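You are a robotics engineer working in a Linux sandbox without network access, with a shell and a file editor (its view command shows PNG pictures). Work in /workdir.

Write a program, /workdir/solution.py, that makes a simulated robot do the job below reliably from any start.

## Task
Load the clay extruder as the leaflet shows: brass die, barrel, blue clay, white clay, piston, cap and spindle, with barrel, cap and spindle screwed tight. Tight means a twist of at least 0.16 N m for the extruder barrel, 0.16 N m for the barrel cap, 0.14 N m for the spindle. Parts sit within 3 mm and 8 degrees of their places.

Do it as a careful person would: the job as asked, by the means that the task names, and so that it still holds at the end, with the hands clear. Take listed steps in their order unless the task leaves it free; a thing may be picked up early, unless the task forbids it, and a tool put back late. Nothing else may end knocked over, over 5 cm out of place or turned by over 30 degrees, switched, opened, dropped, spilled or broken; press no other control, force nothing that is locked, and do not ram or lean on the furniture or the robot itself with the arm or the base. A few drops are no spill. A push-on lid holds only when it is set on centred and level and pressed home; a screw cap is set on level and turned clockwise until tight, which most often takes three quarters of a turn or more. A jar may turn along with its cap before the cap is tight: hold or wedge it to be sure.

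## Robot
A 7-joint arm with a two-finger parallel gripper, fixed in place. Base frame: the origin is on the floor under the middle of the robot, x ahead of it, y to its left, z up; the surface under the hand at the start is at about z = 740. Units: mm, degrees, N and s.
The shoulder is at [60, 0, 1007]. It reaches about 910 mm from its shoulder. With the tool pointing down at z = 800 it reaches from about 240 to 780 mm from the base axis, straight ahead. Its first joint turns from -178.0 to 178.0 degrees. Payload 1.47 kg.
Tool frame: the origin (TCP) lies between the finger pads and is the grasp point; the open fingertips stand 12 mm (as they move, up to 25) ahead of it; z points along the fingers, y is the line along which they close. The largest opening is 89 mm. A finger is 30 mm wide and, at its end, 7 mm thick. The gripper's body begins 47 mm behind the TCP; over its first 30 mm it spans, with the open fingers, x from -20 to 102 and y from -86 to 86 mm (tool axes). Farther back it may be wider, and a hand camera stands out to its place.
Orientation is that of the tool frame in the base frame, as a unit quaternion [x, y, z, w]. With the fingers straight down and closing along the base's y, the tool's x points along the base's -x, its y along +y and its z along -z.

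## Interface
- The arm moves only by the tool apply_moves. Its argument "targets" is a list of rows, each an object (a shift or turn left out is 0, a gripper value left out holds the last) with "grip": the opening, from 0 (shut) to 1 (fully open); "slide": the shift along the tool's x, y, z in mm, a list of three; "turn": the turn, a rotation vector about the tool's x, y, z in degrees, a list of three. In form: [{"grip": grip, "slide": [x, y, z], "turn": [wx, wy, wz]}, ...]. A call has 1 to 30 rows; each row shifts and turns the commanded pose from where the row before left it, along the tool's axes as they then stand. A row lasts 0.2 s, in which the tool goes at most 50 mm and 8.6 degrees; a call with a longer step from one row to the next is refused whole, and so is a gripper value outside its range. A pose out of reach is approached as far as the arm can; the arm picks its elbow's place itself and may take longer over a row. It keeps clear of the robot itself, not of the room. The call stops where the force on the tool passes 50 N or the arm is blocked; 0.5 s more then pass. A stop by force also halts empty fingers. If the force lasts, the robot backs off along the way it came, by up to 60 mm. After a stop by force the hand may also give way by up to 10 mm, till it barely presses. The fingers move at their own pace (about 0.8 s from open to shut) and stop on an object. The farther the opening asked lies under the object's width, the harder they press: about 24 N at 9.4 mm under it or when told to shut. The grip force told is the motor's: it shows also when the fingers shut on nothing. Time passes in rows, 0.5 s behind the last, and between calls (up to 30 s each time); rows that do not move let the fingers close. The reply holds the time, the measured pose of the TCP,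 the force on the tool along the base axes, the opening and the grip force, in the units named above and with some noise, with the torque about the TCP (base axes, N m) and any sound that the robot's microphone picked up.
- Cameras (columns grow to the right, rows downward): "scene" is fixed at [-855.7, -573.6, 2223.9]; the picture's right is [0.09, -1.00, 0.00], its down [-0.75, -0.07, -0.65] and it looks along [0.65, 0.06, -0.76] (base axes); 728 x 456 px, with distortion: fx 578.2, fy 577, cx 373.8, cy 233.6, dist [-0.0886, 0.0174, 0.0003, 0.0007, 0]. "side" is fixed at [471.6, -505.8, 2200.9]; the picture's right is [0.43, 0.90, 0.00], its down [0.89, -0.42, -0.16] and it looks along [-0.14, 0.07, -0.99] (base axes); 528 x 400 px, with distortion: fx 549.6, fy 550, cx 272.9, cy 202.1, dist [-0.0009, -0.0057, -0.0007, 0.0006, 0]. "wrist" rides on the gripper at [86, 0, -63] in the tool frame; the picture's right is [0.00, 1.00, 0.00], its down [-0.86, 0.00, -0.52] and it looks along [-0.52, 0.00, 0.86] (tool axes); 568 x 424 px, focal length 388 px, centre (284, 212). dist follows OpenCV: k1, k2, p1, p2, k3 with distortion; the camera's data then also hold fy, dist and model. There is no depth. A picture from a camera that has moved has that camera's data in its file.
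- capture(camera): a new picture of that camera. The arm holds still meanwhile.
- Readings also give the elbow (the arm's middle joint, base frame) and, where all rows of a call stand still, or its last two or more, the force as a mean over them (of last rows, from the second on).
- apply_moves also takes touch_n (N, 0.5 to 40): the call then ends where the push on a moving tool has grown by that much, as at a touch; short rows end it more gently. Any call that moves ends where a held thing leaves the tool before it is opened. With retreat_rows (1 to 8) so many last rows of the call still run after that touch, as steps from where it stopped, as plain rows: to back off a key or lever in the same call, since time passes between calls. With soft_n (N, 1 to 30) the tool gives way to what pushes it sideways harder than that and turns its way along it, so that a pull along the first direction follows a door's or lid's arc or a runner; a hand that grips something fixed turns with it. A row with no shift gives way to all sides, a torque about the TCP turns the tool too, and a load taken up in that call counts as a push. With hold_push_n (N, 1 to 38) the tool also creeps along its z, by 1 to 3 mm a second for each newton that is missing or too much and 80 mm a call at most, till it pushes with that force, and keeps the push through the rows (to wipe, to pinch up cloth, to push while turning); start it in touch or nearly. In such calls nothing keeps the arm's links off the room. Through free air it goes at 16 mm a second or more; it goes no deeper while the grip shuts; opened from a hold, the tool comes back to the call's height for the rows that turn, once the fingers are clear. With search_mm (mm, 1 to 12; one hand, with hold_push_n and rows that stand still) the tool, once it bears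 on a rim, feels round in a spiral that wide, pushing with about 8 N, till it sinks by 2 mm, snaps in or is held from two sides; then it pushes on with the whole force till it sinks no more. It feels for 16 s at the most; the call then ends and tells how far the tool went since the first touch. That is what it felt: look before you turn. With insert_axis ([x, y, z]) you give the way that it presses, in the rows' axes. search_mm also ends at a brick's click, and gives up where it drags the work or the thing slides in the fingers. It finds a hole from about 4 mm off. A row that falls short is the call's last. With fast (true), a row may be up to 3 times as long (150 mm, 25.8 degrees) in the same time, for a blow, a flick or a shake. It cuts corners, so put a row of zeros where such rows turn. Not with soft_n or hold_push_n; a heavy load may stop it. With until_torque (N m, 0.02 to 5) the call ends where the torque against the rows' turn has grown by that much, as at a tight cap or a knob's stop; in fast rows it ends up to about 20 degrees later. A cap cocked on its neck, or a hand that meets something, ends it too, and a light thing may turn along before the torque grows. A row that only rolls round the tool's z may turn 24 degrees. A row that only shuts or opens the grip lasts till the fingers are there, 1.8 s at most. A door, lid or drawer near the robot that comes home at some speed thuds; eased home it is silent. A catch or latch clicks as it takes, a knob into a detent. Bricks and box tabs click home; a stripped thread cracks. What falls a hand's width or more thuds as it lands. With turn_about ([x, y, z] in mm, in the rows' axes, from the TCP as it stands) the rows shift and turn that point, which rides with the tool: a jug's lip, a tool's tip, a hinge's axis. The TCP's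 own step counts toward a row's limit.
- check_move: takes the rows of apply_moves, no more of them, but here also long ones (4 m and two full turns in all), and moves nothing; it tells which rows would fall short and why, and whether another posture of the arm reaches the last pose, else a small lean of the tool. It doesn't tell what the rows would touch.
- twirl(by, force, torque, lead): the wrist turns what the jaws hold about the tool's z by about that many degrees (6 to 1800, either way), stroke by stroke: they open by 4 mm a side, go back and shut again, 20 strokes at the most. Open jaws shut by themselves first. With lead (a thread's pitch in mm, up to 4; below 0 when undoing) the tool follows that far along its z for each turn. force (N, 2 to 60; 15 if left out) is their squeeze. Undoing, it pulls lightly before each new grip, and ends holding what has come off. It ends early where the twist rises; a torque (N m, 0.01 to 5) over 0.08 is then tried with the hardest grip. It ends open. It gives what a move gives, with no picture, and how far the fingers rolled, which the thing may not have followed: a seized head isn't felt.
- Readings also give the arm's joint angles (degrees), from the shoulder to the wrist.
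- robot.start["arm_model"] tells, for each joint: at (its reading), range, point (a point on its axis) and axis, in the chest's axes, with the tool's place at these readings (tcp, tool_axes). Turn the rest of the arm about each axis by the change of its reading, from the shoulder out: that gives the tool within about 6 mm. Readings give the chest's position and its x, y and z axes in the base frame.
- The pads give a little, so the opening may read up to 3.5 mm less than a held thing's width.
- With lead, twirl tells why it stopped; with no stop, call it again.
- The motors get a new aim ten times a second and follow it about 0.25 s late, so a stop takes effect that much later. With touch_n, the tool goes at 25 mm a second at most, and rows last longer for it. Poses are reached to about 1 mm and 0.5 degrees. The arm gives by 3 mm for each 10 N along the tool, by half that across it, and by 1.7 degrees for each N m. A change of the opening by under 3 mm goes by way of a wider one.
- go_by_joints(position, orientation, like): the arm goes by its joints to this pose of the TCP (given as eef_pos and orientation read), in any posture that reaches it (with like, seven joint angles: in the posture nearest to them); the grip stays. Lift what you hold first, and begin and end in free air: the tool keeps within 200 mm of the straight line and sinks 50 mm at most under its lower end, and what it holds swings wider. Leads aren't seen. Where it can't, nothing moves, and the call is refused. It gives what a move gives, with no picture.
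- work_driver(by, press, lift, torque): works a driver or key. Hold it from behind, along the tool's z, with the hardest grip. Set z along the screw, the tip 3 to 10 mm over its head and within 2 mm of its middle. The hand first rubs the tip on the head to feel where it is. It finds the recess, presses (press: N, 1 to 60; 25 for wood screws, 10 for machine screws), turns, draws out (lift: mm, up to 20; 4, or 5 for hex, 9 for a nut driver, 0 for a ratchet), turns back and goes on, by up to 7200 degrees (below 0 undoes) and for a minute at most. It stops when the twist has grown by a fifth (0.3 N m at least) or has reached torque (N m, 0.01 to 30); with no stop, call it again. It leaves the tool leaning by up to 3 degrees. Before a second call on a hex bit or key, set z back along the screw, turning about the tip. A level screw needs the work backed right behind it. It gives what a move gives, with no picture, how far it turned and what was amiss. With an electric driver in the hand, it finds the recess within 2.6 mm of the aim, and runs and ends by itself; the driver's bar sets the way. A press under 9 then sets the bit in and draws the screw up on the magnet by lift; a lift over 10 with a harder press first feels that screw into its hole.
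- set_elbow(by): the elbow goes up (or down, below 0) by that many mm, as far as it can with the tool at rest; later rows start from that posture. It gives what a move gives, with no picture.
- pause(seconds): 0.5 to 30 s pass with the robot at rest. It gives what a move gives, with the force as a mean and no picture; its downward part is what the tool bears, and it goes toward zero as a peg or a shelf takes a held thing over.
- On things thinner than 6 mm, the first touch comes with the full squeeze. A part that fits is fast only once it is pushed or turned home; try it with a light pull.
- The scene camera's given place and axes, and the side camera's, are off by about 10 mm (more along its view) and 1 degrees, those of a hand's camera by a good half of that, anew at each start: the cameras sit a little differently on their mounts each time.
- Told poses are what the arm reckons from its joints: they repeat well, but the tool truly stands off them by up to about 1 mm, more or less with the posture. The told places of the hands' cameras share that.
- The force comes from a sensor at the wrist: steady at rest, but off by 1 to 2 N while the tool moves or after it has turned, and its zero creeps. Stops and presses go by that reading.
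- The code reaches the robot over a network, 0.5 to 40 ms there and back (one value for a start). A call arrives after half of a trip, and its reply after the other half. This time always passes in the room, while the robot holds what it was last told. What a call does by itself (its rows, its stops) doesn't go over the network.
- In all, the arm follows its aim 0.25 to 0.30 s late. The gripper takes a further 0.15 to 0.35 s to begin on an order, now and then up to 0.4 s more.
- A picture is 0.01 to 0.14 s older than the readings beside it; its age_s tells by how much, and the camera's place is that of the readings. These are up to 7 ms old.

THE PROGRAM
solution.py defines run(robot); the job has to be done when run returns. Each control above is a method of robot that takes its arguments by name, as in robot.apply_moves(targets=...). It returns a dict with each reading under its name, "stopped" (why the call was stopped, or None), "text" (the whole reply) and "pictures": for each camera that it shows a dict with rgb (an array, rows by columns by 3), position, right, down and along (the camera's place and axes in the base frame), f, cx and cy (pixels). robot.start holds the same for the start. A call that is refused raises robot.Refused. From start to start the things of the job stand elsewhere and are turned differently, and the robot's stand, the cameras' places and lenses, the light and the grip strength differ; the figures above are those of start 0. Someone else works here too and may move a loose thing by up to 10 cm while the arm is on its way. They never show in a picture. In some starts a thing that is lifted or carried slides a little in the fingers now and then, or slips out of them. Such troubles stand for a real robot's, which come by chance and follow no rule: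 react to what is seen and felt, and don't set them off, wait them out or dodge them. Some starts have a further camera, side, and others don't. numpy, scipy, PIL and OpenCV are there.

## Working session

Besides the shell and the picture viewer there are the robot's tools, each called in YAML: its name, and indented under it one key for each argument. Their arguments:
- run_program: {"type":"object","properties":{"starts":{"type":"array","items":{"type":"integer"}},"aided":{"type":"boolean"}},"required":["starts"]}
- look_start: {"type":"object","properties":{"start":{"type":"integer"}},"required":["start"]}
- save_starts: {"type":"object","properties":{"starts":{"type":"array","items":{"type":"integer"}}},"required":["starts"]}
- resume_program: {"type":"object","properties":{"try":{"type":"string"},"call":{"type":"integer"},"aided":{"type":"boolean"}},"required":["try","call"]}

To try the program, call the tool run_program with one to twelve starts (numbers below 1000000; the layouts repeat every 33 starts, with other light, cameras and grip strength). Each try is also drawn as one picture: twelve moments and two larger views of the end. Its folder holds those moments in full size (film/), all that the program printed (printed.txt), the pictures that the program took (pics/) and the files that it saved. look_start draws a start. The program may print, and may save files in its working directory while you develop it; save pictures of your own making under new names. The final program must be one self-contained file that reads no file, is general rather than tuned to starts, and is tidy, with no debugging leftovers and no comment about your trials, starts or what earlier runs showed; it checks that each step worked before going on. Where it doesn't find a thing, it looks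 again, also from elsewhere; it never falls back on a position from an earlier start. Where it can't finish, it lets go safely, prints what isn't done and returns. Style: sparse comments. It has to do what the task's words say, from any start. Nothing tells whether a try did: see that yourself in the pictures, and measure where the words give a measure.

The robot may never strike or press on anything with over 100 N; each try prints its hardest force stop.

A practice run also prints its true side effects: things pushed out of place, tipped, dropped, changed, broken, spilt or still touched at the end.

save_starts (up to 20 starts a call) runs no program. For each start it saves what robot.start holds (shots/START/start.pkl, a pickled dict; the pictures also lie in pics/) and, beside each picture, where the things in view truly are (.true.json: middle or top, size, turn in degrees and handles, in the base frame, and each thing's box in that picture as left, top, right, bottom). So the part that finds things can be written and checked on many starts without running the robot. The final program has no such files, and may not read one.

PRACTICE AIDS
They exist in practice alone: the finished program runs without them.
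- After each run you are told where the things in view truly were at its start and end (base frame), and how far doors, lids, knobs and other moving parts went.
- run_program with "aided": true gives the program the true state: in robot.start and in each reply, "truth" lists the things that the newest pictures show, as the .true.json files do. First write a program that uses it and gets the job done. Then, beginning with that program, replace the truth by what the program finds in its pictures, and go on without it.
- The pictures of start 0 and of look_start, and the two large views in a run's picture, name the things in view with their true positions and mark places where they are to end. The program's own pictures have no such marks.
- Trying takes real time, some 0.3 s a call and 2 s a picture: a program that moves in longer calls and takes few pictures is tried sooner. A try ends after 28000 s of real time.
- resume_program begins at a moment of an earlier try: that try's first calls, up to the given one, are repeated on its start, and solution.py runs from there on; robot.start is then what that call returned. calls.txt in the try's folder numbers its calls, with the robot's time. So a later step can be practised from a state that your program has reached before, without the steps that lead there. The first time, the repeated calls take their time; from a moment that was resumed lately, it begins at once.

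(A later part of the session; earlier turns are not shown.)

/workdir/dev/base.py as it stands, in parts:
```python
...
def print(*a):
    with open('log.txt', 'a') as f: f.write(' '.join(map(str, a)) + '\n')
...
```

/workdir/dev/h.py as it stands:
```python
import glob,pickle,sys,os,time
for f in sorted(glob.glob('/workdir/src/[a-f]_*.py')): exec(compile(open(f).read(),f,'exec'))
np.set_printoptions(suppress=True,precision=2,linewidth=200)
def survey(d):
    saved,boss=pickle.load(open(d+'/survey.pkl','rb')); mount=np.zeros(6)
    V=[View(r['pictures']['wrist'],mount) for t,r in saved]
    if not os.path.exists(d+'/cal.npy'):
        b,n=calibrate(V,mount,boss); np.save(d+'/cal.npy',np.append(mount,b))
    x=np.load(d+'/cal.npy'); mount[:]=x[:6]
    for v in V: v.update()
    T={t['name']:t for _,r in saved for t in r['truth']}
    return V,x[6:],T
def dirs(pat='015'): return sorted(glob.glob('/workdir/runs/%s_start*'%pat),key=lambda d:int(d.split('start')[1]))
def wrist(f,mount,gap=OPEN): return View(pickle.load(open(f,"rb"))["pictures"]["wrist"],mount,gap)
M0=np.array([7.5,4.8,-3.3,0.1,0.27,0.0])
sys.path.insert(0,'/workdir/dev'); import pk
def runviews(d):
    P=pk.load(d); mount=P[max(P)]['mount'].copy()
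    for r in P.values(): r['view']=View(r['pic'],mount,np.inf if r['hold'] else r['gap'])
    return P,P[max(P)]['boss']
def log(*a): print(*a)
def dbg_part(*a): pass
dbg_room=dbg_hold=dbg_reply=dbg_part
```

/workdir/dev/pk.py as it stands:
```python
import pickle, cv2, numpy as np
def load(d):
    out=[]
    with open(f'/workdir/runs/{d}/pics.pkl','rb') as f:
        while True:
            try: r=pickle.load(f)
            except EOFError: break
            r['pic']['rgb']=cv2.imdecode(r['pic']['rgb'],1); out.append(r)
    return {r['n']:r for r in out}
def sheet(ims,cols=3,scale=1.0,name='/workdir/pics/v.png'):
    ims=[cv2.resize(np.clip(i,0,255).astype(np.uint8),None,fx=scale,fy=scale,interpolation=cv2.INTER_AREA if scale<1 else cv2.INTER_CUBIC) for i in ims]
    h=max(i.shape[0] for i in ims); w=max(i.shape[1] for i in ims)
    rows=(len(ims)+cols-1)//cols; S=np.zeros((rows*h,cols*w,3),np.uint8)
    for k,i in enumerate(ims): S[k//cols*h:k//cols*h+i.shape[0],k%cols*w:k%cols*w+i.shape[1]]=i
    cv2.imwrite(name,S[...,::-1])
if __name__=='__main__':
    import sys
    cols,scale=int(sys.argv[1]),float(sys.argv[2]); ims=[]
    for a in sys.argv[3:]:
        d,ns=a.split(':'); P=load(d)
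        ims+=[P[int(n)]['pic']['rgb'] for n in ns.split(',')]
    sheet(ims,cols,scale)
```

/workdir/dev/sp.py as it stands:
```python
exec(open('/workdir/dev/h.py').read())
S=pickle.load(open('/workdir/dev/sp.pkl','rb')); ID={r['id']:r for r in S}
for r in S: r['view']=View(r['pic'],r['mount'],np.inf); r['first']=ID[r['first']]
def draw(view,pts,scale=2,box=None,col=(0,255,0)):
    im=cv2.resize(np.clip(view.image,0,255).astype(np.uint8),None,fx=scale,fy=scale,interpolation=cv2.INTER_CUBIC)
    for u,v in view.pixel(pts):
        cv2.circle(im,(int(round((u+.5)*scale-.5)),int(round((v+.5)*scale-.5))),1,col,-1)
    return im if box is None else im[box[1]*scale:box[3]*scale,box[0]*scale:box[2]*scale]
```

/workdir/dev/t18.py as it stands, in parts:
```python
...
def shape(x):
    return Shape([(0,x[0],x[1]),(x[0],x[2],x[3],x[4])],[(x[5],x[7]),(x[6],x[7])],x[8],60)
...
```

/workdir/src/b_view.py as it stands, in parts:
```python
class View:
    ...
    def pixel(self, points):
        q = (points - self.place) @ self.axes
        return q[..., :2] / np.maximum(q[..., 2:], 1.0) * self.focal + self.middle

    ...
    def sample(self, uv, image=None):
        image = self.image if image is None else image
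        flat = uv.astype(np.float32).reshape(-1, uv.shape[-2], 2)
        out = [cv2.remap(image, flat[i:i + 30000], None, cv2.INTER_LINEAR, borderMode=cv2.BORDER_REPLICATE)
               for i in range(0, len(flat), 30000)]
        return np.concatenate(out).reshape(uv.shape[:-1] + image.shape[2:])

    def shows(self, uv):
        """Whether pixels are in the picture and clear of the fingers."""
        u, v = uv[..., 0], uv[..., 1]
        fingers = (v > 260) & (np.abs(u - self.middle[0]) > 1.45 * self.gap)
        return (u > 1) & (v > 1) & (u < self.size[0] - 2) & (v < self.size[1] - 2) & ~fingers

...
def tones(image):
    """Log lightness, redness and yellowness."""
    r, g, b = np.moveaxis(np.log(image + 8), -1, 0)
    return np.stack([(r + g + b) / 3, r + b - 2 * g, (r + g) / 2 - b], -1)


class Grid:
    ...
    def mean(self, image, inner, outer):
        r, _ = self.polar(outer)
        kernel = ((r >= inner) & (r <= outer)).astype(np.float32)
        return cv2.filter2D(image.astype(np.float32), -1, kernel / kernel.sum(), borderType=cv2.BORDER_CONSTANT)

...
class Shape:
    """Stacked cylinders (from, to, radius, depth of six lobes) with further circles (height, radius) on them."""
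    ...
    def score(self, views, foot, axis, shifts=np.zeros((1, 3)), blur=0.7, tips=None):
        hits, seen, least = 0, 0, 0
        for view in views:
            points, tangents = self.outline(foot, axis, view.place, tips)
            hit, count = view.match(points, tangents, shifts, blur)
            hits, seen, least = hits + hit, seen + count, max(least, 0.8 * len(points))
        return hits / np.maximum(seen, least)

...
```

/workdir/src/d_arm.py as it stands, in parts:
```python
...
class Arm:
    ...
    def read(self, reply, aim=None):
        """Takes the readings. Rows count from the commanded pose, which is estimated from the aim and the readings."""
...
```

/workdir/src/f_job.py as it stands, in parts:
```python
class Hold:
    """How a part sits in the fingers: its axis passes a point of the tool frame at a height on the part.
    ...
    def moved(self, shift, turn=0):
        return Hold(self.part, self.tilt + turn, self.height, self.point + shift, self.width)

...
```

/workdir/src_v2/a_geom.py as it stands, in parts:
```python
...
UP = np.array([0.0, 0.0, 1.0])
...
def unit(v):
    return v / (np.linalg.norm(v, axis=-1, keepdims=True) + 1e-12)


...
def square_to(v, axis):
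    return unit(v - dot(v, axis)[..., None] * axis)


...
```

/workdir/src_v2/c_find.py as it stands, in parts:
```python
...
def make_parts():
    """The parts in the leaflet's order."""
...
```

```bash
cd /workdir && cat > dev/t20.py <<'EOF'
exec(open('/workdir/dev/sp.py').read())
sp=make_parts()[-1]
tubes=[(0,69.5,4.6),(69.5,88.1,22.4,3.15)]; ring=[(20.2,5.1),(23.6,5.1)]
plain=Shape(tubes,ring,.35,60); fine=Shape(tubes,ring+[(h,5) for h in np.arange(3.8,69,4) if not 18<h<25],.35)
def fit(r,hold,tips,shape1,shape2,wide=True):
    view,p,R=r['view'],r['p'],r['R']; dirs=np.array([-hold.axis,hold.across,[0,1,0]])
    def sc(shape,turn,steps,blur):
        h=hold.moved(0,turn); return shape.score([view],p+R@h.foot,R@h.axis,steps@dirs@R.T,blur,R@tips)
    turns=np.arange(-36,37,2.0) if wide else np.arange(-4,4.1,2)
    steps=np.array([(a,b,0.5) for a in (np.arange(-6,24,.7) if wide else np.arange(-4,4,.5)) for b in np.arange(-14,14.1,1.0) if wide or abs(b)<4])
    G=np.array([sc(shape1,t,steps,2.0) for t in turns]); starts=[]
    for k in np.argsort(-G.ravel())[:400]:
        i,j=np.unravel_index(k,G.shape); x=np.append(turns[i],steps[j])
        if all(np.abs((x-y)/[3,2,2,9]).max()>1 for y in starts): starts.append(x)
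        if len(starts)==4: break
    res=[]
    for x in starts:
        for blur in (2.0,1.0):
            o=minimize(lambda x:-sc(shape2,x[0],x[None,1:],blur)[0],x,method='Nelder-Mead',options=dict(initial_simplex=np.vstack([x,x+np.diag([1,.4,.5,.4])*blur/1.5]),xatol=.05,fatol=1e-3)); x=o.x
        res.append((-o.fun,x))
    res.sort(key=lambda t:-t[0]); return res,dirs
for name,s1,s2 in (('plain',plain,plain),('fine',plain,fine)):
  print(name)
  for r in S:
    f=r['first']
    if f['gap']<40 or not r['t']: continue
    h=Hold(sp,*f['hold'][1:]); tips=f['R'].T@unit(np.cross(f['R']@h.axis,UP)); t0=time.time()
    res,dirs=fit(r,h,tips,s1,s2); s,x=res[0]; g=h.moved(x[1:3]@dirs[:2],x[0])
    e=g.foot+44*g.axis-r['R'].T@(r['t']['centre']-r['p']); tilt=np.degrees(np.arccos((r['R']@g.axis)[2]))
    print('%-16s %s th%4.0f'%(r['id'],'R' if r is f else ' ',h.tilt),x.round(1),'s %.2f'%s,'next %.2f'%max([q for q,y in res if np.abs((y-x)/[2,1.5,1.5,9]).max()>1]+[0]),'| err along %.1f across %.1f tilt %.1f/%d'%(e@g.axis,e@g.across,tilt,r['t']['tilt']),'%.1fs'%(time.time()-t0))
EOF
python3 dev/t20.py | sed -n '/^fine/,$p'; python3 dev/t20.py | sed -n '/^fine/q;p' | awk '{print $1,$(NF-5),$(NF-3),$(NF-1)}' | tr '\n' ';'
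```

```text
fine
018_start0:45    R th -60 [0.2 1.5 0.  0.3] s 0.20 next 0.00 | err along -0.7 across -0.0 tilt 89.9/90 3.2s
018_start0:46      th -60 [ 0.2  1.3 -0.9  0.4] s 0.19 next 0.12 | err along 0.4 across -0.5 tilt 0.2/0 3.1s
018_start1:51    R th -45 [ 0.2 -0.5 -1.3 -0.6] s 0.23 next 0.00 | err along -0.1 across -1.6 tilt 89.9/90 3.1s
018_start1:52      th -45 [ 0.2 -0.8 -0.8  0.5] s 0.21 next 0.16 | err along 0.1 across -0.3 tilt 0.4/0 3.1s
020_start1:48    R th -45 [ 0.3 -0.2 -0.2  0.8] s 0.23 next 0.00 | err along -0.4 across -0.5 tilt 90.0/90 3.3s
020_start1:50    R th -45 [ 0.2  0.3 -0.3 -0.5] s 0.20 next 0.19 | err along -0.6 across -0.6 tilt 89.9/90 3.3s
020_start1:51      th -45 [ 0.1  0.8 -0.4  0.2] s 0.20 next 0.18 | err along 0.6 across -0.4 tilt 0.3/0 3.3s
020_start1:52      th -45 [-7.3 12.4 -5.7 -0.2] s 0.16 next 0.16 | err along -3.1 across -8.7 tilt 7.2/2 3.3s
020_start1:53      th -45 [ 0.8  8.3  8.9 -0. ] s 0.15 next 0.13 | err along 0.7 across 0.8 tilt 8.3/6 3.1s
020_start1:54      th -45 [-7.2 10.4  6.8  0.1] s 0.15 next 0.11 | err along -2.1 across 3.8 tilt 8.1/2 3.6s
020_start1:56    R th -45 [15.   4.2  1.7  0. ] s 0.18 next 0.12 | err along -0.3 across 0.6 tilt 74.7/75 5.0s
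020_start1:57      th -45 [15.3  4.5  2.3  1.3] s 0.17 next 0.14 | err along -0.1 across 0.5 tilt 15.2/15 4.1s
020_start1:58      th -45 [14.9  3.7  1.8  1.4] s 0.19 next 0.14 | err along 0.9 across -0.1 tilt 0.3/2 3.2s
020_start14:51   R th-105 [-2.4  2.   0.1  0.5] s 0.17 next 0.16 | err along -0.9 across 1.4 tilt 92.1/90 2.9s
020_start14:53   R th -75 [ 0.1 -0.5  1.1  0.7] s 0.23 next 0.15 | err along -0.1 across 0.8 tilt 89.8/90 2.4s
020_start14:54     th -75 [-0.1 -0.2  1.7  0.7] s 0.22 next 0.15 | err along -0.6 across 2.2 tilt 0.4/0 2.5s
020_start2:47    R th -75 [-0.1 -0.4  0.6  0.1] s 0.21 next 0.08 | err along -0.2 across 0.5 tilt 90.1/90 2.4s
020_start2:48      th -75 [-0.1 -0.7  0.3 -0.6] s 0.21 next 0.07 | err along -0.5 across 0.3 tilt 0.3/0 2.5s
020_start21:45   R th -45 [ 0.6 -0.6  2.6 -1.6] s 0.22 next 0.17 | err along 1.4 across 2.2 tilt 89.3/90 2.3s
020_start21:46     th -45 [-0.5  4.4  5.4  0.4] s 0.26 next 0.17 | err along 0.2 across 3.0 tilt 0.5/2 2.8s
020_start21:47     th -45 [-7.6 11.9  8.8 -0.1] s 0.19 next 0.17 | err along 0.3 across 2.9 tilt 7.1/8 2.2s
020_start21:49   R th -45 [15.4  6.8  4.1 -0.1] s 0.22 next 0.16 | err along 1.1 across 2.8 tilt 74.7/75 2.0s
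020_start21:50     th -45 [18.6  6.7 -1.   0.3] s 0.26 next 0.15 | err along 1.1 across 3.2 tilt 18.7/18 2.0s
020_start21:51     th -45 [18.5  6.9 -1.1  0.6] s 0.28 next 0.17 | err along 0.8 across 2.4 tilt 0.2/0 1.9s
020_start3:47    R th -90 [-0.3  0.7  0.7 -0.3] s 0.24 next 0.15 | err along -0.3 across 1.9 tilt 90.3/90 2.0s
020_start3:49    R th -75 [ 0.2 -0.   0.8 -0.1] s 0.26 next 0.14 | err along -0.5 across 0.4 tilt 89.7/90 2.1s
020_start3:50      th -75 [ 0.   0.3  1.9 -0.1] s 0.23 next 0.00 | err along -0.9 across 1.1 tilt 0.3/0 2.1s
020_start3:66    R th -75 [24.5 -1.9 12.9 -0.4] s 0.11 next 0.08 | err along 0.8 across 5.4 tilt 66.1/73 1.9s
020_start3:67      th -75 [23.3 -2.5  9.8  1. ] s 0.10 next 0.10 | err along 0.1 across 2.5 tilt 23.4/18 1.8s
020_start3:68      th -75 [32.8 10.7 -8.  -0.2] s 0.07 next 0.07 | err along -20.1 across -9.8 tilt 2.8/13 1.9s
020_start3:73    R th -75 [-0.  -0.6  1.  -1. ] s 0.24 next 0.13 | err along -0.7 across 1.0 tilt 90.1/90 2.3s
020_start3:74      th -75 [-0.  -0.3  2.2 -0.4] s 0.23 next 0.08 | err along -1.0 across 1.8 tilt 0.3/0 2.7sawk: cmd. line:1: (FILENAME=- FNR=1) fatal: attempt to access field -4
```

```bash
cd /workdir && python3 dev/pk.py 4 0.68 020_start1:51,52,53,54 020_start3:66,67,68 020_start21:47; sed -n '/^plan spindle 1.9/,$p' runs/020_start1/log.txt | sed -E 's/ j \[[^]]*\]//' | grep -v 'picture' | cut -c1-170 | sed -n '8,32p'
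```

```text
  HOLD spindle [671.0, -29.0, 763.0] tilt 90 mine 90.0 err(tool) [0.6 0.4 0.9] off axis [ 157.3 -336.3]
   . #209 t490 [649.8   6.1 801.2] [-60.2  45.    0.2] F [ 0.  -0.1 -0.4] gap 50.8   
   . #210 t496 [ 567.5  237.7 1031.3] [ 71.4 -19.7   0.1] F [-0.5 -2.6 -1.1] gap 50.8   
   . #211 t499 [ 509.5  313.5 1046.5] [124.2 -45.2   0. ] F [-1.  -1.6 -2.7] gap 50.8   
see_swing spindle [ 0.1  0.3 -0.1  0.3] score 0.26 null 0.22
  HOLD spindle [514.0, 307.0, 1005.0] tilt 0 mine 0.4 err(tool) [ 0.4 -0.1  0.6] off axis [ 0.3 -0.3]
   . #214 t502 [ 516.5  318.4 1016.3] [124.3 -45.    0. ] F [-0.1  0.  -0.4] gap 50.8   
   . #215 t504 [ 516.4  318.5 1015.8] [124.3 -45.    0. ] F [-0.1 -0.1  0. ] gap 50.8 STOP stopped in row 2: the force on the tool changed by as much as was asked; the co
felt spindle 8.5 [-0.1, -0.1, 0.0]
  HOLD spindle [516.0, 319.0, 966.0] tilt 4 mine 0.1 err(tool) [-5.3  0.   6.7] off axis [ 2.3 11.7]
   . #217 t504 [ 516.6  318.4 1020.6] [124.3 -45.    0.1] F [ 0.1  0.  -0.8] gap 50.8   
   . #218 t505 [ 509.4  313.4 1020.9] [123.8 -44.6  -0.1] F [-0.2  0.1 -0.7] gap 50.8   
  HOLD spindle [509.0, 314.0, 971.0] tilt 4 mine 0.3 err(tool) [-5.2  0.1  6.5] off axis [-4.7  6.7]
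   . #220 t507 [ 509.4  313.3 1015.9] [123.9 -44.6  -0.2] F [0.  0.  0.5] gap 50.8 STOP stopped in row 6: the force on the tool changed by as much as was asked; the comma
touch spindle depth -0.1 of 4.0
  HOLD spindle [509.0, 314.0, 966.0] tilt 4 mine 0.3 err(tool) [-5.3  0.1  6.5] off axis [-4.7  6.7]
   . #222 t524 [ 508.8  313.  1014.9] [123.8 -44.7  -0.6] F [ 1.1 -0.6  6. ] gap 50.8  {'the tool went since the first touch': [-0.4, -0.5, -0.7]} 
searched spindle depth 0.9 None
  HOLD spindle [509.0, 312.0, 965.0] tilt 2 mine 0.6 err(tool) [-4.1  0.9  5.4] off axis [-4.7  4.7]
   . #224 t526 [ 508.6  312.8 1041.3] [123.8 -44.5  -0.2] F [ 0.1 -0.1 -0.7] gap 50.8   
   . #225 t527 [ 507.9  313.2 1055.2] [134.2 -45.    0.2] F [-0.1 -0.1 -0.7] gap 50.8   
see_swing spindle [-7.4  9.1 -0.8 -0.6] score 0.29 null 0.17
  HOLD spindle [508.0, 312.0, 1006.0] tilt 2 mine 7.4 err(tool) [-1.1  0.6  3.4] off axis [-5.7  4.7]
   . #228 t529 [ 506.9  314.3 1054.7] [134.  -52.5   0.1] F [-0.2  0.1 -0.4] gap 50.8   
see_swing spindle [ 1.   6.6 -1.4 -0.8] score 0.25 null 0.18
```

View /workdir/pics/v.png

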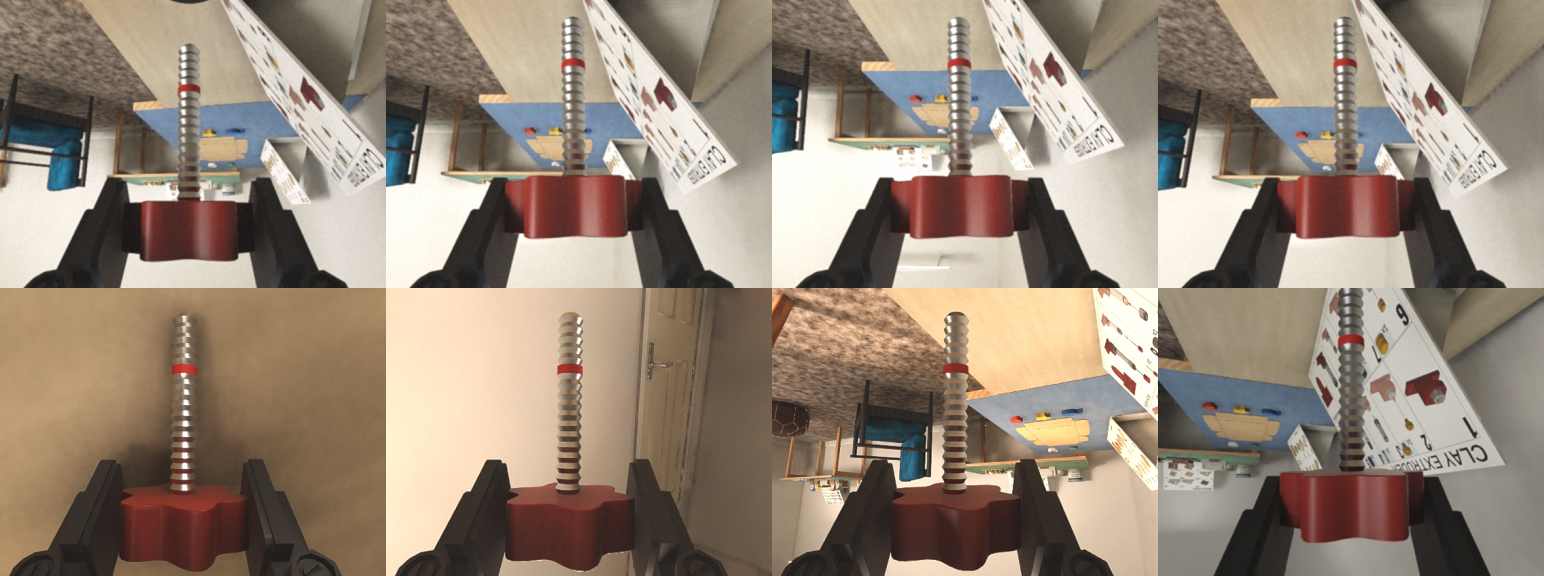

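```bash
cd /workdir && cat > dev/t21.py <<'EOF'
exec(open('/workdir/dev/sp.py').read())
sp=make_parts()[-1]
tubes=[(0,69.5,4.6),(69.5,88.1,22.4,3.15)]; ring=[(20.2,5.1),(23.6,5.1)]
plain=Shape(tubes,ring,.35); fine=Shape(tubes,ring+[(h,5) for h in np.arange(3.8,69,4) if not 18<h<25],.35)
def fit(r,hold,tips,s1,s2):
    view,p,R=r['view'],r['p'],r['R']; eye=R.T@(view.place-p); Y=np.array([0,1,0])
    line=hold.foot+np.arange(-25,52,.2)[:,None,None]*hold.axis+np.arange(-2.5,3,1)[:,None]*Y
    uv=view.pixel(p+line@R.T); red=np.median(tones(view.sample(uv))[...,1],1)
    peak=np.convolve(red*view.shows(uv).all(1),np.repeat([-.5,0,1,0,-.5],[15,3,15,3,15]),'same')[25:-25].argmax()+25
    sight=line[peak].mean(0); ray=unit(sight-eye)
    def sc(shape,x,blur,ds=np.zeros(1)):
        h=hold.moved(0,x[0]); axis=unit(h.axis+np.radians(x[4])*Y)
        foot=sight-21.9*axis+5*square_to(ray,axis)+x[1]*ray+x[2]*np.cross(ray,Y)+x[3]*Y
        if blur is None: return foot,axis
        return shape.score([view],p+R@foot,R@axis,ds[:,None]*ray@R.T,blur,R@tips)
    turns=np.arange(-36,37,1.0); ds=np.arange(-30,30,.7)
    G=np.array([sc(s1,[t,0,0,0,0],2.0,ds) for t in turns]); starts=[]
    for k in np.argsort(-G.ravel())[:300]:
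        i,j=np.unravel_index(k,G.shape); x=np.array([turns[i],ds[j],0,0,0])
        if all(np.abs(x-y).max()>2.5 for y in starts): starts.append(x)
        if len(starts)==3: break
    res=[]
    for x in starts:
        for blur in (2.0,1.0):
            o=minimize(lambda x:-sc(s2,x,blur)[0]+.002*x[4]**2,x,method='Nelder-Mead',options=dict(initial_simplex=np.vstack([x,x+np.diag([.7,.7,.3,.5,.5])*blur/1.5]),xatol=.05,fatol=1e-3)); x=o.x
        res.append((-o.fun,x,sc(s2,x,None)))
    res.sort(key=lambda t:-t[0]); return res
s1,s2={'pp':(plain,plain),'pf':(plain,fine),'ff':(fine,fine)}[sys.argv[1]]
for r in S:
    f=r['first']
    if f['gap']<40 or not r['t']: continue
    h=Hold(sp,*f['hold'][1:]); tips=f['R'].T@unit(np.cross(f['R']@h.axis,UP)); t0=time.time()
    res=fit(r,h,tips,s1,s2); s,x,(foot,axis)=res[0]
    e=foot+44*axis-r['R'].T@(r['t']['centre']-r['p']); tilt=np.degrees(np.arccos((r['R']@axis)[2])); e=np.array([e@axis,e@np.cross(axis,[0,1,0])])
    if r is f: e0=e
    print('%-16s %s th%4.0f'%(r['id'],'R' if r is f else ' ',h.tilt),x.round(1),'s %.2f'%s,'next %.2f'%max([q for q,y,_ in res if np.abs(y-x).max()>2]+[0]),'| err',(e if r is f else e-e0).round(1),'tilt %.1f/%d'%(tilt,r['t']['tilt']))
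EOF
(python3 dev/t21.py pf > /tmp/pf.txt &  python3 dev/t21.py pp > /tmp/pp.txt; wait); paste -d' ' /tmp/pf.txt <(sed 's/.*\] s /|| /' /tmp/pp.txt) | sed 's/_start/_/; s/  */ /g'
```

```text
018_0:45 R th -60 [ 0.1 -4.8 0.2 0.4 -0.3] s 0.20 next 0.00 | err [-0.7 -0.3] tilt 90.0/90 || 0.29 next 0.00 | err [-0.6 -0.3] tilt 90.3/90
018_0:46 th -60 [ 0.3 -4. 0.1 0.2 0.3] s 0.19 next 0.00 | err [ 1.1 -0.2] tilt 0.1/0 || 0.31 next 0.00 | err [1. 0.] tilt 0.0/0
018_1:51 R th -45 [ 0.3 -4. 0.1 -0.7 0.3] s 0.23 next 0.00 | err [-0.1 -1.5] tilt 89.8/90 || 0.30 next 0.00 | err [-0.1 -1.5] tilt 90.1/90
018_1:52 th -45 [ 0.4 -4.4 0.1 0.4 0.2] s 0.21 next 0.00 | err [0.2 1.1] tilt 0.5/0 || 0.32 next 0.00 | err [0.2 1.2] tilt 0.3/0
020_1:48 R th -45 [ 0.4 -4.8 0.2 0.8 -0.2] s 0.23 next 0.20 | err [-0.3 -0.7] tilt 89.9/90 || 0.29 next 0.00 | err [-0.4 -0.5] tilt 90.1/90
020_1:50 R th -45 [ 0.5 -4.9 0.1 -0.7 0.6] s 0.21 next 0.20 | err [-0.5 -0.6] tilt 89.5/90 || 0.28 next 0.00 | err [-0.6 -0.6] tilt 90.0/90
020_1:51 th -45 [ 0. -4.9 -0. -0. 0.5] s 0.21 next 0.19 | err [1.1 0.1] tilt 0.5/0 || 0.32 next 0.00 | err [1.1 0.1] tilt 0.4/0
020_1:52 th -45 [ -0.8 -14.1 -0. -0.5 0.9] s 0.20 next 0.17 | err [0.1 0.5] tilt 1.4/2 || 0.27 next 0.23 | err [0.1 0.4] tilt 1.7/2
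020_1:53 th -45 [ -0.9 -14.9 -0. -0.5 1. ] s 0.20 next 0.15 | err [0.8 0.5] tilt 6.7/6 || 0.28 next 0.23 | err [0.8 0.3] tilt 6.4/6
020_1:54 th -45 [ -0.3 -14.1 0.1 -0.6 1. ] s 0.20 next 0.16 | err [0.9 0.4] tilt 1.7/2 || 0.28 next 0.24 | err [0.8 0.1] tilt 2.6/2
020_1:56 R th -45 [14.8 8.8 -0.3 0.8 -1. ] s 0.21 next 0.00 | err [-0.3 0.7] tilt 74.9/75 || 0.26 next 0.00 | err [-0.2 0.5] tilt 74.8/75
020_1:57 th -45 [15. 9. -0.3 2.2 -1.2] s 0.24 next 0.04 | err [ 0.1 -0.7] tilt 15.0/15 || 0.32 next 0.09 | err [ 0. -0.7] tilt 15.0/15
020_1:58 th -45 [14.9 9.4 -0.3 2.4 -1.2] s 0.26 next 0.05 | err [ 0.9 -1.3] tilt 1.3/2 || 0.32 next 0.11 | err [ 0.9 -1.2] tilt 1.5/2
020_14:51 R th-105 [-0.2 -7.5 0.3 0.9 -0.4] s 0.17 next 0.00 | err [-0.4 -0.3] tilt 89.9/90 || 0.20 next 0.00 | err [-0.9 0.1] tilt 89.9/90
020_14:53 R th -75 [ 0. -6.1 -0.2 0.8 -0. ] s 0.23 next 0.00 | err [-0.1 0.8] tilt 89.9/90 || 0.23 next 0.00 | err [-0.2 1.3] tilt 90.0/90
020_14:54 th -75 [-0.1 -6.8 -0.2 0.9 -0.1] s 0.23 next 0.00 | err [-0.5 1.3] tilt 0.3/0 || 0.25 next 0.00 | err [-0.4 1.1] tilt 0.6/0
020_2:47 R th -75 [-0.5 -6.2 -0.1 -0.2 0.4] s 0.22 next 0.00 | err [-0.3 0.9] tilt 90.4/90 || 0.24 next 0.00 | err [-0.3 1.1] tilt 90.5/90
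020_2:48 th -75 [-0.4 -5.6 -0.2 -1. 0.6] s 0.22 next 0.00 | err [-0.1 -0.5] tilt 0.9/0 || 0.22 next 0.00 | err [-0.2 -0.4] tilt 0.9/0
020_21:45 R th -45 [ 0.5 -7.7 0.1 -1.6 0.2] s 0.22 next 0.00 | err [1.4 2.1] tilt 89.4/90 || 0.29 next 0.00 | err [1.4 2.1] tilt 89.5/90
020_21:46 th -45 [ -0.7 -12.3 0.1 0.5 -0.2] s 0.26 next 0.00 | err [-1.2 0.9] tilt 0.6/2 || 0.36 next 0.00 | err [-1.2 0.9] tilt 0.8/2
020_21:47 th -45 [ -7.9 -25.4 0.1 -0.1 0.4] s 0.20 next 0.19 | err [-1.1 0.7] tilt 7.3/8 || 0.28 next 0.00 | err [-1.1 0.7] tilt 7.5/8
020_21:49 R th -45 [15.2 6.8 -0.2 0.3 -0.7] s 0.25 next 0.16 | err [1. 2.6] tilt 74.8/75 || 0.31 next 0.21 | err [1. 2.3] tilt 74.8/75
020_21:50 th -45 [18.6 15.5 -0.2 0.5 -0.4] s 0.28 next 0.00 | err [0.1 0.6] tilt 18.7/18 || 0.36 next 0.00 | err [0.1 0.7] tilt 18.7/18
020_21:51 th -45 [18.4 15.4 -0.3 0.7 -0.4] s 0.30 next 0.00 | err [-0.2 -0.1] tilt 0.5/0 || 0.37 next 0.00 | err [-0.2 -0.1] tilt 0.5/0
020_3:47 R th -90 [-0.4 -6.5 -0.1 -0.6 0.5] s 0.25 next 0.00 | err [-0.5 2.1] tilt 90.4/90 || 0.25 next 0.00 | err [-0.5 2.3] tilt 90.6/90
020_3:49 R th -75 [ 0.2 -5.5 -0.1 -0.1 -0.2] s 0.26 next 0.00 | err [-0.5 0.3] tilt 89.7/90 || 0.27 next 0.00 | err [-0.5 0.6] tilt 89.9/90
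020_3:50 th -75 [ 0. -6.9 -0. -0.2 -0.1] s 0.23 next 0.00 | err [-0.4 0.7] tilt 0.2/0 || 0.28 next 0.00 | err [-0.4 0.7] tilt 0.4/0
020_3:66 R th -75 [26.5 6.1 0. -0.4 -0.3] s 0.11 next 0.11 | err [1.1 5.8] tilt 64.2/73 || 0.15 next 0.13 | err [-0.2 3.5] tilt 61.6/73
020_3:67 th -75 [32.2 10.1 -0.4 1.9 -1.6] s 0.10 next 0.09 | err [-1.2 -1.7] tilt 32.3/18 || 0.13 next 0.12 | err [0.2 0.5] tilt 32.5/18
020_3:68 th -75 [27. 6.9 -0.1 0.6 -0.2] s 0.09 next 0.08 | err [0.6 0.1] tilt 3.0/13 || 0.14 next 0.00 | err [1.5 1.7] tilt 10.0/13
020_3:73 R th -75 [-0.1 -6.1 -0.1 -1.2 0.2] s 0.25 next 0.00 | err [-0.7 1. ] tilt 90.1/90 || 0.28 next 0.00 | err [-0.7 1.2] tilt 90.3/90
020_3:74 th -75 [-0. -7.2 -0.1 -0.5 -0. ] s 0.23 next 0.00 | err [-0.4 0.8] tilt 0.3/0 || 0.29 next 0.00 | err [-0.4 0.7] tilt 0.3/0
```

```bash
cd /workdir; sed -n '/^plan spindle/,$p' runs/020_start32/log.txt | sed -E 's/ j \[[^]]*\]//' | grep -v 'picture' | cut -c1-190 | head -24; sed -n '/^plan blue/,/^touch blue/p' runs/020_start14/log.txt | sed -E 's/ j \[[^]]*\]//' | grep -v 'picture' | cut -c1-230 | sed -n '8,26p'; grep -B3 'falls short' runs/020_start1/log.txt | cut -c1-250; grep '^find spindle' runs/020_start32/log.txt | head -3
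```

```text
plan spindle 12.1 [143.  -0. -15.] theta -90 26
confirm spindle 0.29 [-1.3  1.1  0. ]
  TRUE spindle [511.0, 619.0, 763.0] tilt 90 yaw 54.0 err [-0.2 -1.5  0. ] -0.0
   . #175 t433 [511.8 612.1 777.3] [144.1  -0.2 -15. ] F [0.3 0.1 0.2] gap 25.5   
   . #176 t434 [511.8 612.1 777.4] [144.1  -0.2 -15. ] F [0.3 0.1 0. ] gap 0.0   
TROUBLE spindle it is not in the fingers
   . #177 t436 [511.8 612.1 777.4] [144.1  -0.2 -15. ] F [ 0.4 -0.1  0.1] gap 15.9   
   . #178 t437 [502.7 599.5 835.2] [144.1  -0.2 -15. ] F [ 0.2 -0.2  0.2] gap 15.9   
   . #179 t443 [ 475.8  595.  1052.9] [23.8 31.1  0.2] F [-0.1 -0.8  0.5] gap 88.8   
   . #181 t445 [ 507.5  570.6 1051.7] [83.7 31.1 -0.1] F [-0.1 -0.5  0.6] gap 88.8   
   . #183 t446 [ 487.8  579.1 1052.1] [53.6 31.2  0.2] F [ 0.  -0.4  0. ] gap 88.8   
find spindle [(0.28, ([559., 715., 763.])), (0.28, ([495.5, 463.5, 763. ])), (0.21, ([481.8, 404.6, 763. ]))]
  TRUE spindle [586.0, 683.0, 763.0] tilt 90 yaw 40.0 err [ 0.9 -2.   0. ] -0.6
TROUBLE spindle there is no room to grasp it
   . #185 t453 [ 461.2  669.4 1033.3] [24.7 44.9  0. ] F [-0.3 -1.5  0.3] gap 88.8   
   . #187 t456 [ 549.3  608.6 1033.3] [85.2 44.7  0.3] F [0.1 0.1 0.2] gap 88.8   
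   . #189 t459 [ 477.8  644.4 1033.5] [40.2 45.1  0. ] F [-0.1 -0.2 -0.1] gap 88.8   
find spindle [(0.26, ([557.7, 715.6, 763. ])), (0.04, ([614.8, 647.5, 763. ])), (0.04, ([649.1, 563.8, 763. ]))]
  TRUE spindle [586.0, 683.0, 763.0] tilt 90 yaw 40.0 err [-0.5 -1.5  0. ] -0.7
TROUBLE spindle there is no room to grasp it
   . #191 t464 [ 459.7  670.  1033.5] [25.3 45.  -0.1] F [-0.3 -0.3 -0.2] gap 88.8   
   . #193 t467 [ 547.5  608.6 1032.5] [85.2 45.   0.3] F [0.4 0.3 0.2] gap 88.8   
   . #195 t470 [ 476.3  645.3 1033.3] [39.9 45.2  0.1] F [ 0.  -0.4  0. ] gap 88.8   
find spindle [(0.28, ([559. , 714.5, 763. ])), (0.06, ([615.8, 645.7, 763. ])), (0.06, ([324. , 689.6, 763. ]))]
  HOLD blue clay [465.0, 244.0, 754.0] tilt 0 mine 0.1 err(tool) [0.2 0.1 0.5] off axis [ 94.1 -63.2]
   . #93 t236 [464.8 244.  804.5] [-18.8  -0.1  -0.1] F [ 0.  -0.2 -0.3] gap 30.8   
   . #94 t238 [450.4 255.8 979.1] [-9.8  0.1 -0.1] F [ 0.1  1.1 -0.2] gap 0.0 STOP stopped in row 7: the held thing left the tool; the commanded pose is now the measured one {'heard': 'thud'} 
TROUBLE blue clay stopped in row 7: the held thing left the tool; the commanded pose is now the measured one
   . #95 t240 [451.3 255.4 979.6] [-9.9  0.1 -0.2] F [-0.1 -0.1  0.4] gap 16.1   
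   . #96 t241 [ 451.8  254.9 1039.7] [-9.9  0.1 -0.2] F [-0.2  0.2  0.1] gap 16.1   
   . #97 t243 [ 415.1  273.5 1051. ] [-27.1  30.8   0.1] F [-0.2  0.5 -1.7] gap 88.8   
   . #99 t247 [ 453.   215.2 1051.9] [93.3 31.1 -0.3] F [-2.  -0.7 -1. ] gap 88.8   
   . #101 t249 [ 416.3  233.4 1051.2] [33.2 31.2  0.2] F [ 0.1 -0.1 -1.5] gap 88.8   
find blue clay [(0.59, ([471.3, 263.1, 740. ])), (0.03, ([476.4, 372.1, 740. ])), (0.02, ([334.7, 435.7, 740. ]))]
  TRUE blue clay [472.0, 264.0, 753.0] tilt 0 yaw 42.0 err [-0.7 -0.9  0.5] 
   . #103 t254 [472.6 262.9 845.2] [-37.6   0.1   0. ] F [0.  0.5 0.3] gap 47.2   
plan blue clay 1.1 [-37.  -0.   0.] theta 0 47
confirm blue clay 0.57 [ 1.4 -0.4  0. ]
  TRUE blue clay [472.0, 264.0, 753.0] tilt 0 yaw 42.0 err [ 0.7 -1.3  0.5] 
   . #105 t257 [472.8 262.4 774.6] [-37.4   0.1   0. ] F [0.4 0.  0. ] gap 47.2   
   . #106 t259 [472.8 262.4 775. ] [-37.4   0.1   0. ] F [ 0.2 -0.1  0.6] gap 30.8   
  HOLD blue clay [472.0, 263.0, 754.0] tilt 0 mine 0.1 err(tool) [ 0.7 -0.   0.5] off axis [101.1 -44.2]
see_offset blue clay [-0.6  0.9 -0. ] 0.32
  HOLD spindle [663.0, -4.0, 763.0] tilt 90 mine 90.2 err(tool) [ 0.5 -0.3  0.6] off axis [ 149.3 -311.3]
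   . #192 t450 [627.5 -26.2 800.4] [32.7 45.2  0.1] F [-0.1 -0.1 -0.8] gap 50.8 j [ 114  -47 -118  132   23   -8  -82]   
   . #193 t456 [ 539.6  271.3 1038.7] [110.9 -31.9   0.1] F [-2.  -0.9 -2.8] gap 50.8 j [176 -55 -89  75 -78 124 -46]  {'out of reach, approached as far as the arm can': 'row 25 (row 25: joint 1 at its end (1 is at the shoulder); short by 6.0 mm and 
TROUBLE spindle the arm falls short
find spindle [(0.32, ([476.5, 642.2, 763. ])), (0.17, ([538.9, 548.8, 763. ])), (0.15, ([538.3, 549.6, 763. ]))]
find spindle [(0.28, ([559., 715., 763.])), (0.28, ([495.5, 463.5, 763. ])), (0.21, ([481.8, 404.6, 763. ]))]
find spindle [(0.26, ([557.7, 715.6, 763. ])), (0.04, ([614.8, 647.5, 763. ])), (0.04, ([649.1, 563.8, 763. ]))]
```

```bash
cd /workdir && grep -B1 '^confirm spindle' runs/020_start32/log.txt; grep -n 'picture' runs/020_start32/log.txt | tail -12 | awk '{printf $NF" "}'; python3 dev/pk.py 3 0.7 020_start32:46,47,48,49,50,51
```

```text
   . #174 picture 46
confirm spindle 0.29 [-1.3  1.1  0. ]
50 51 52 53 54 55 56 57 58 59 60 61 
```

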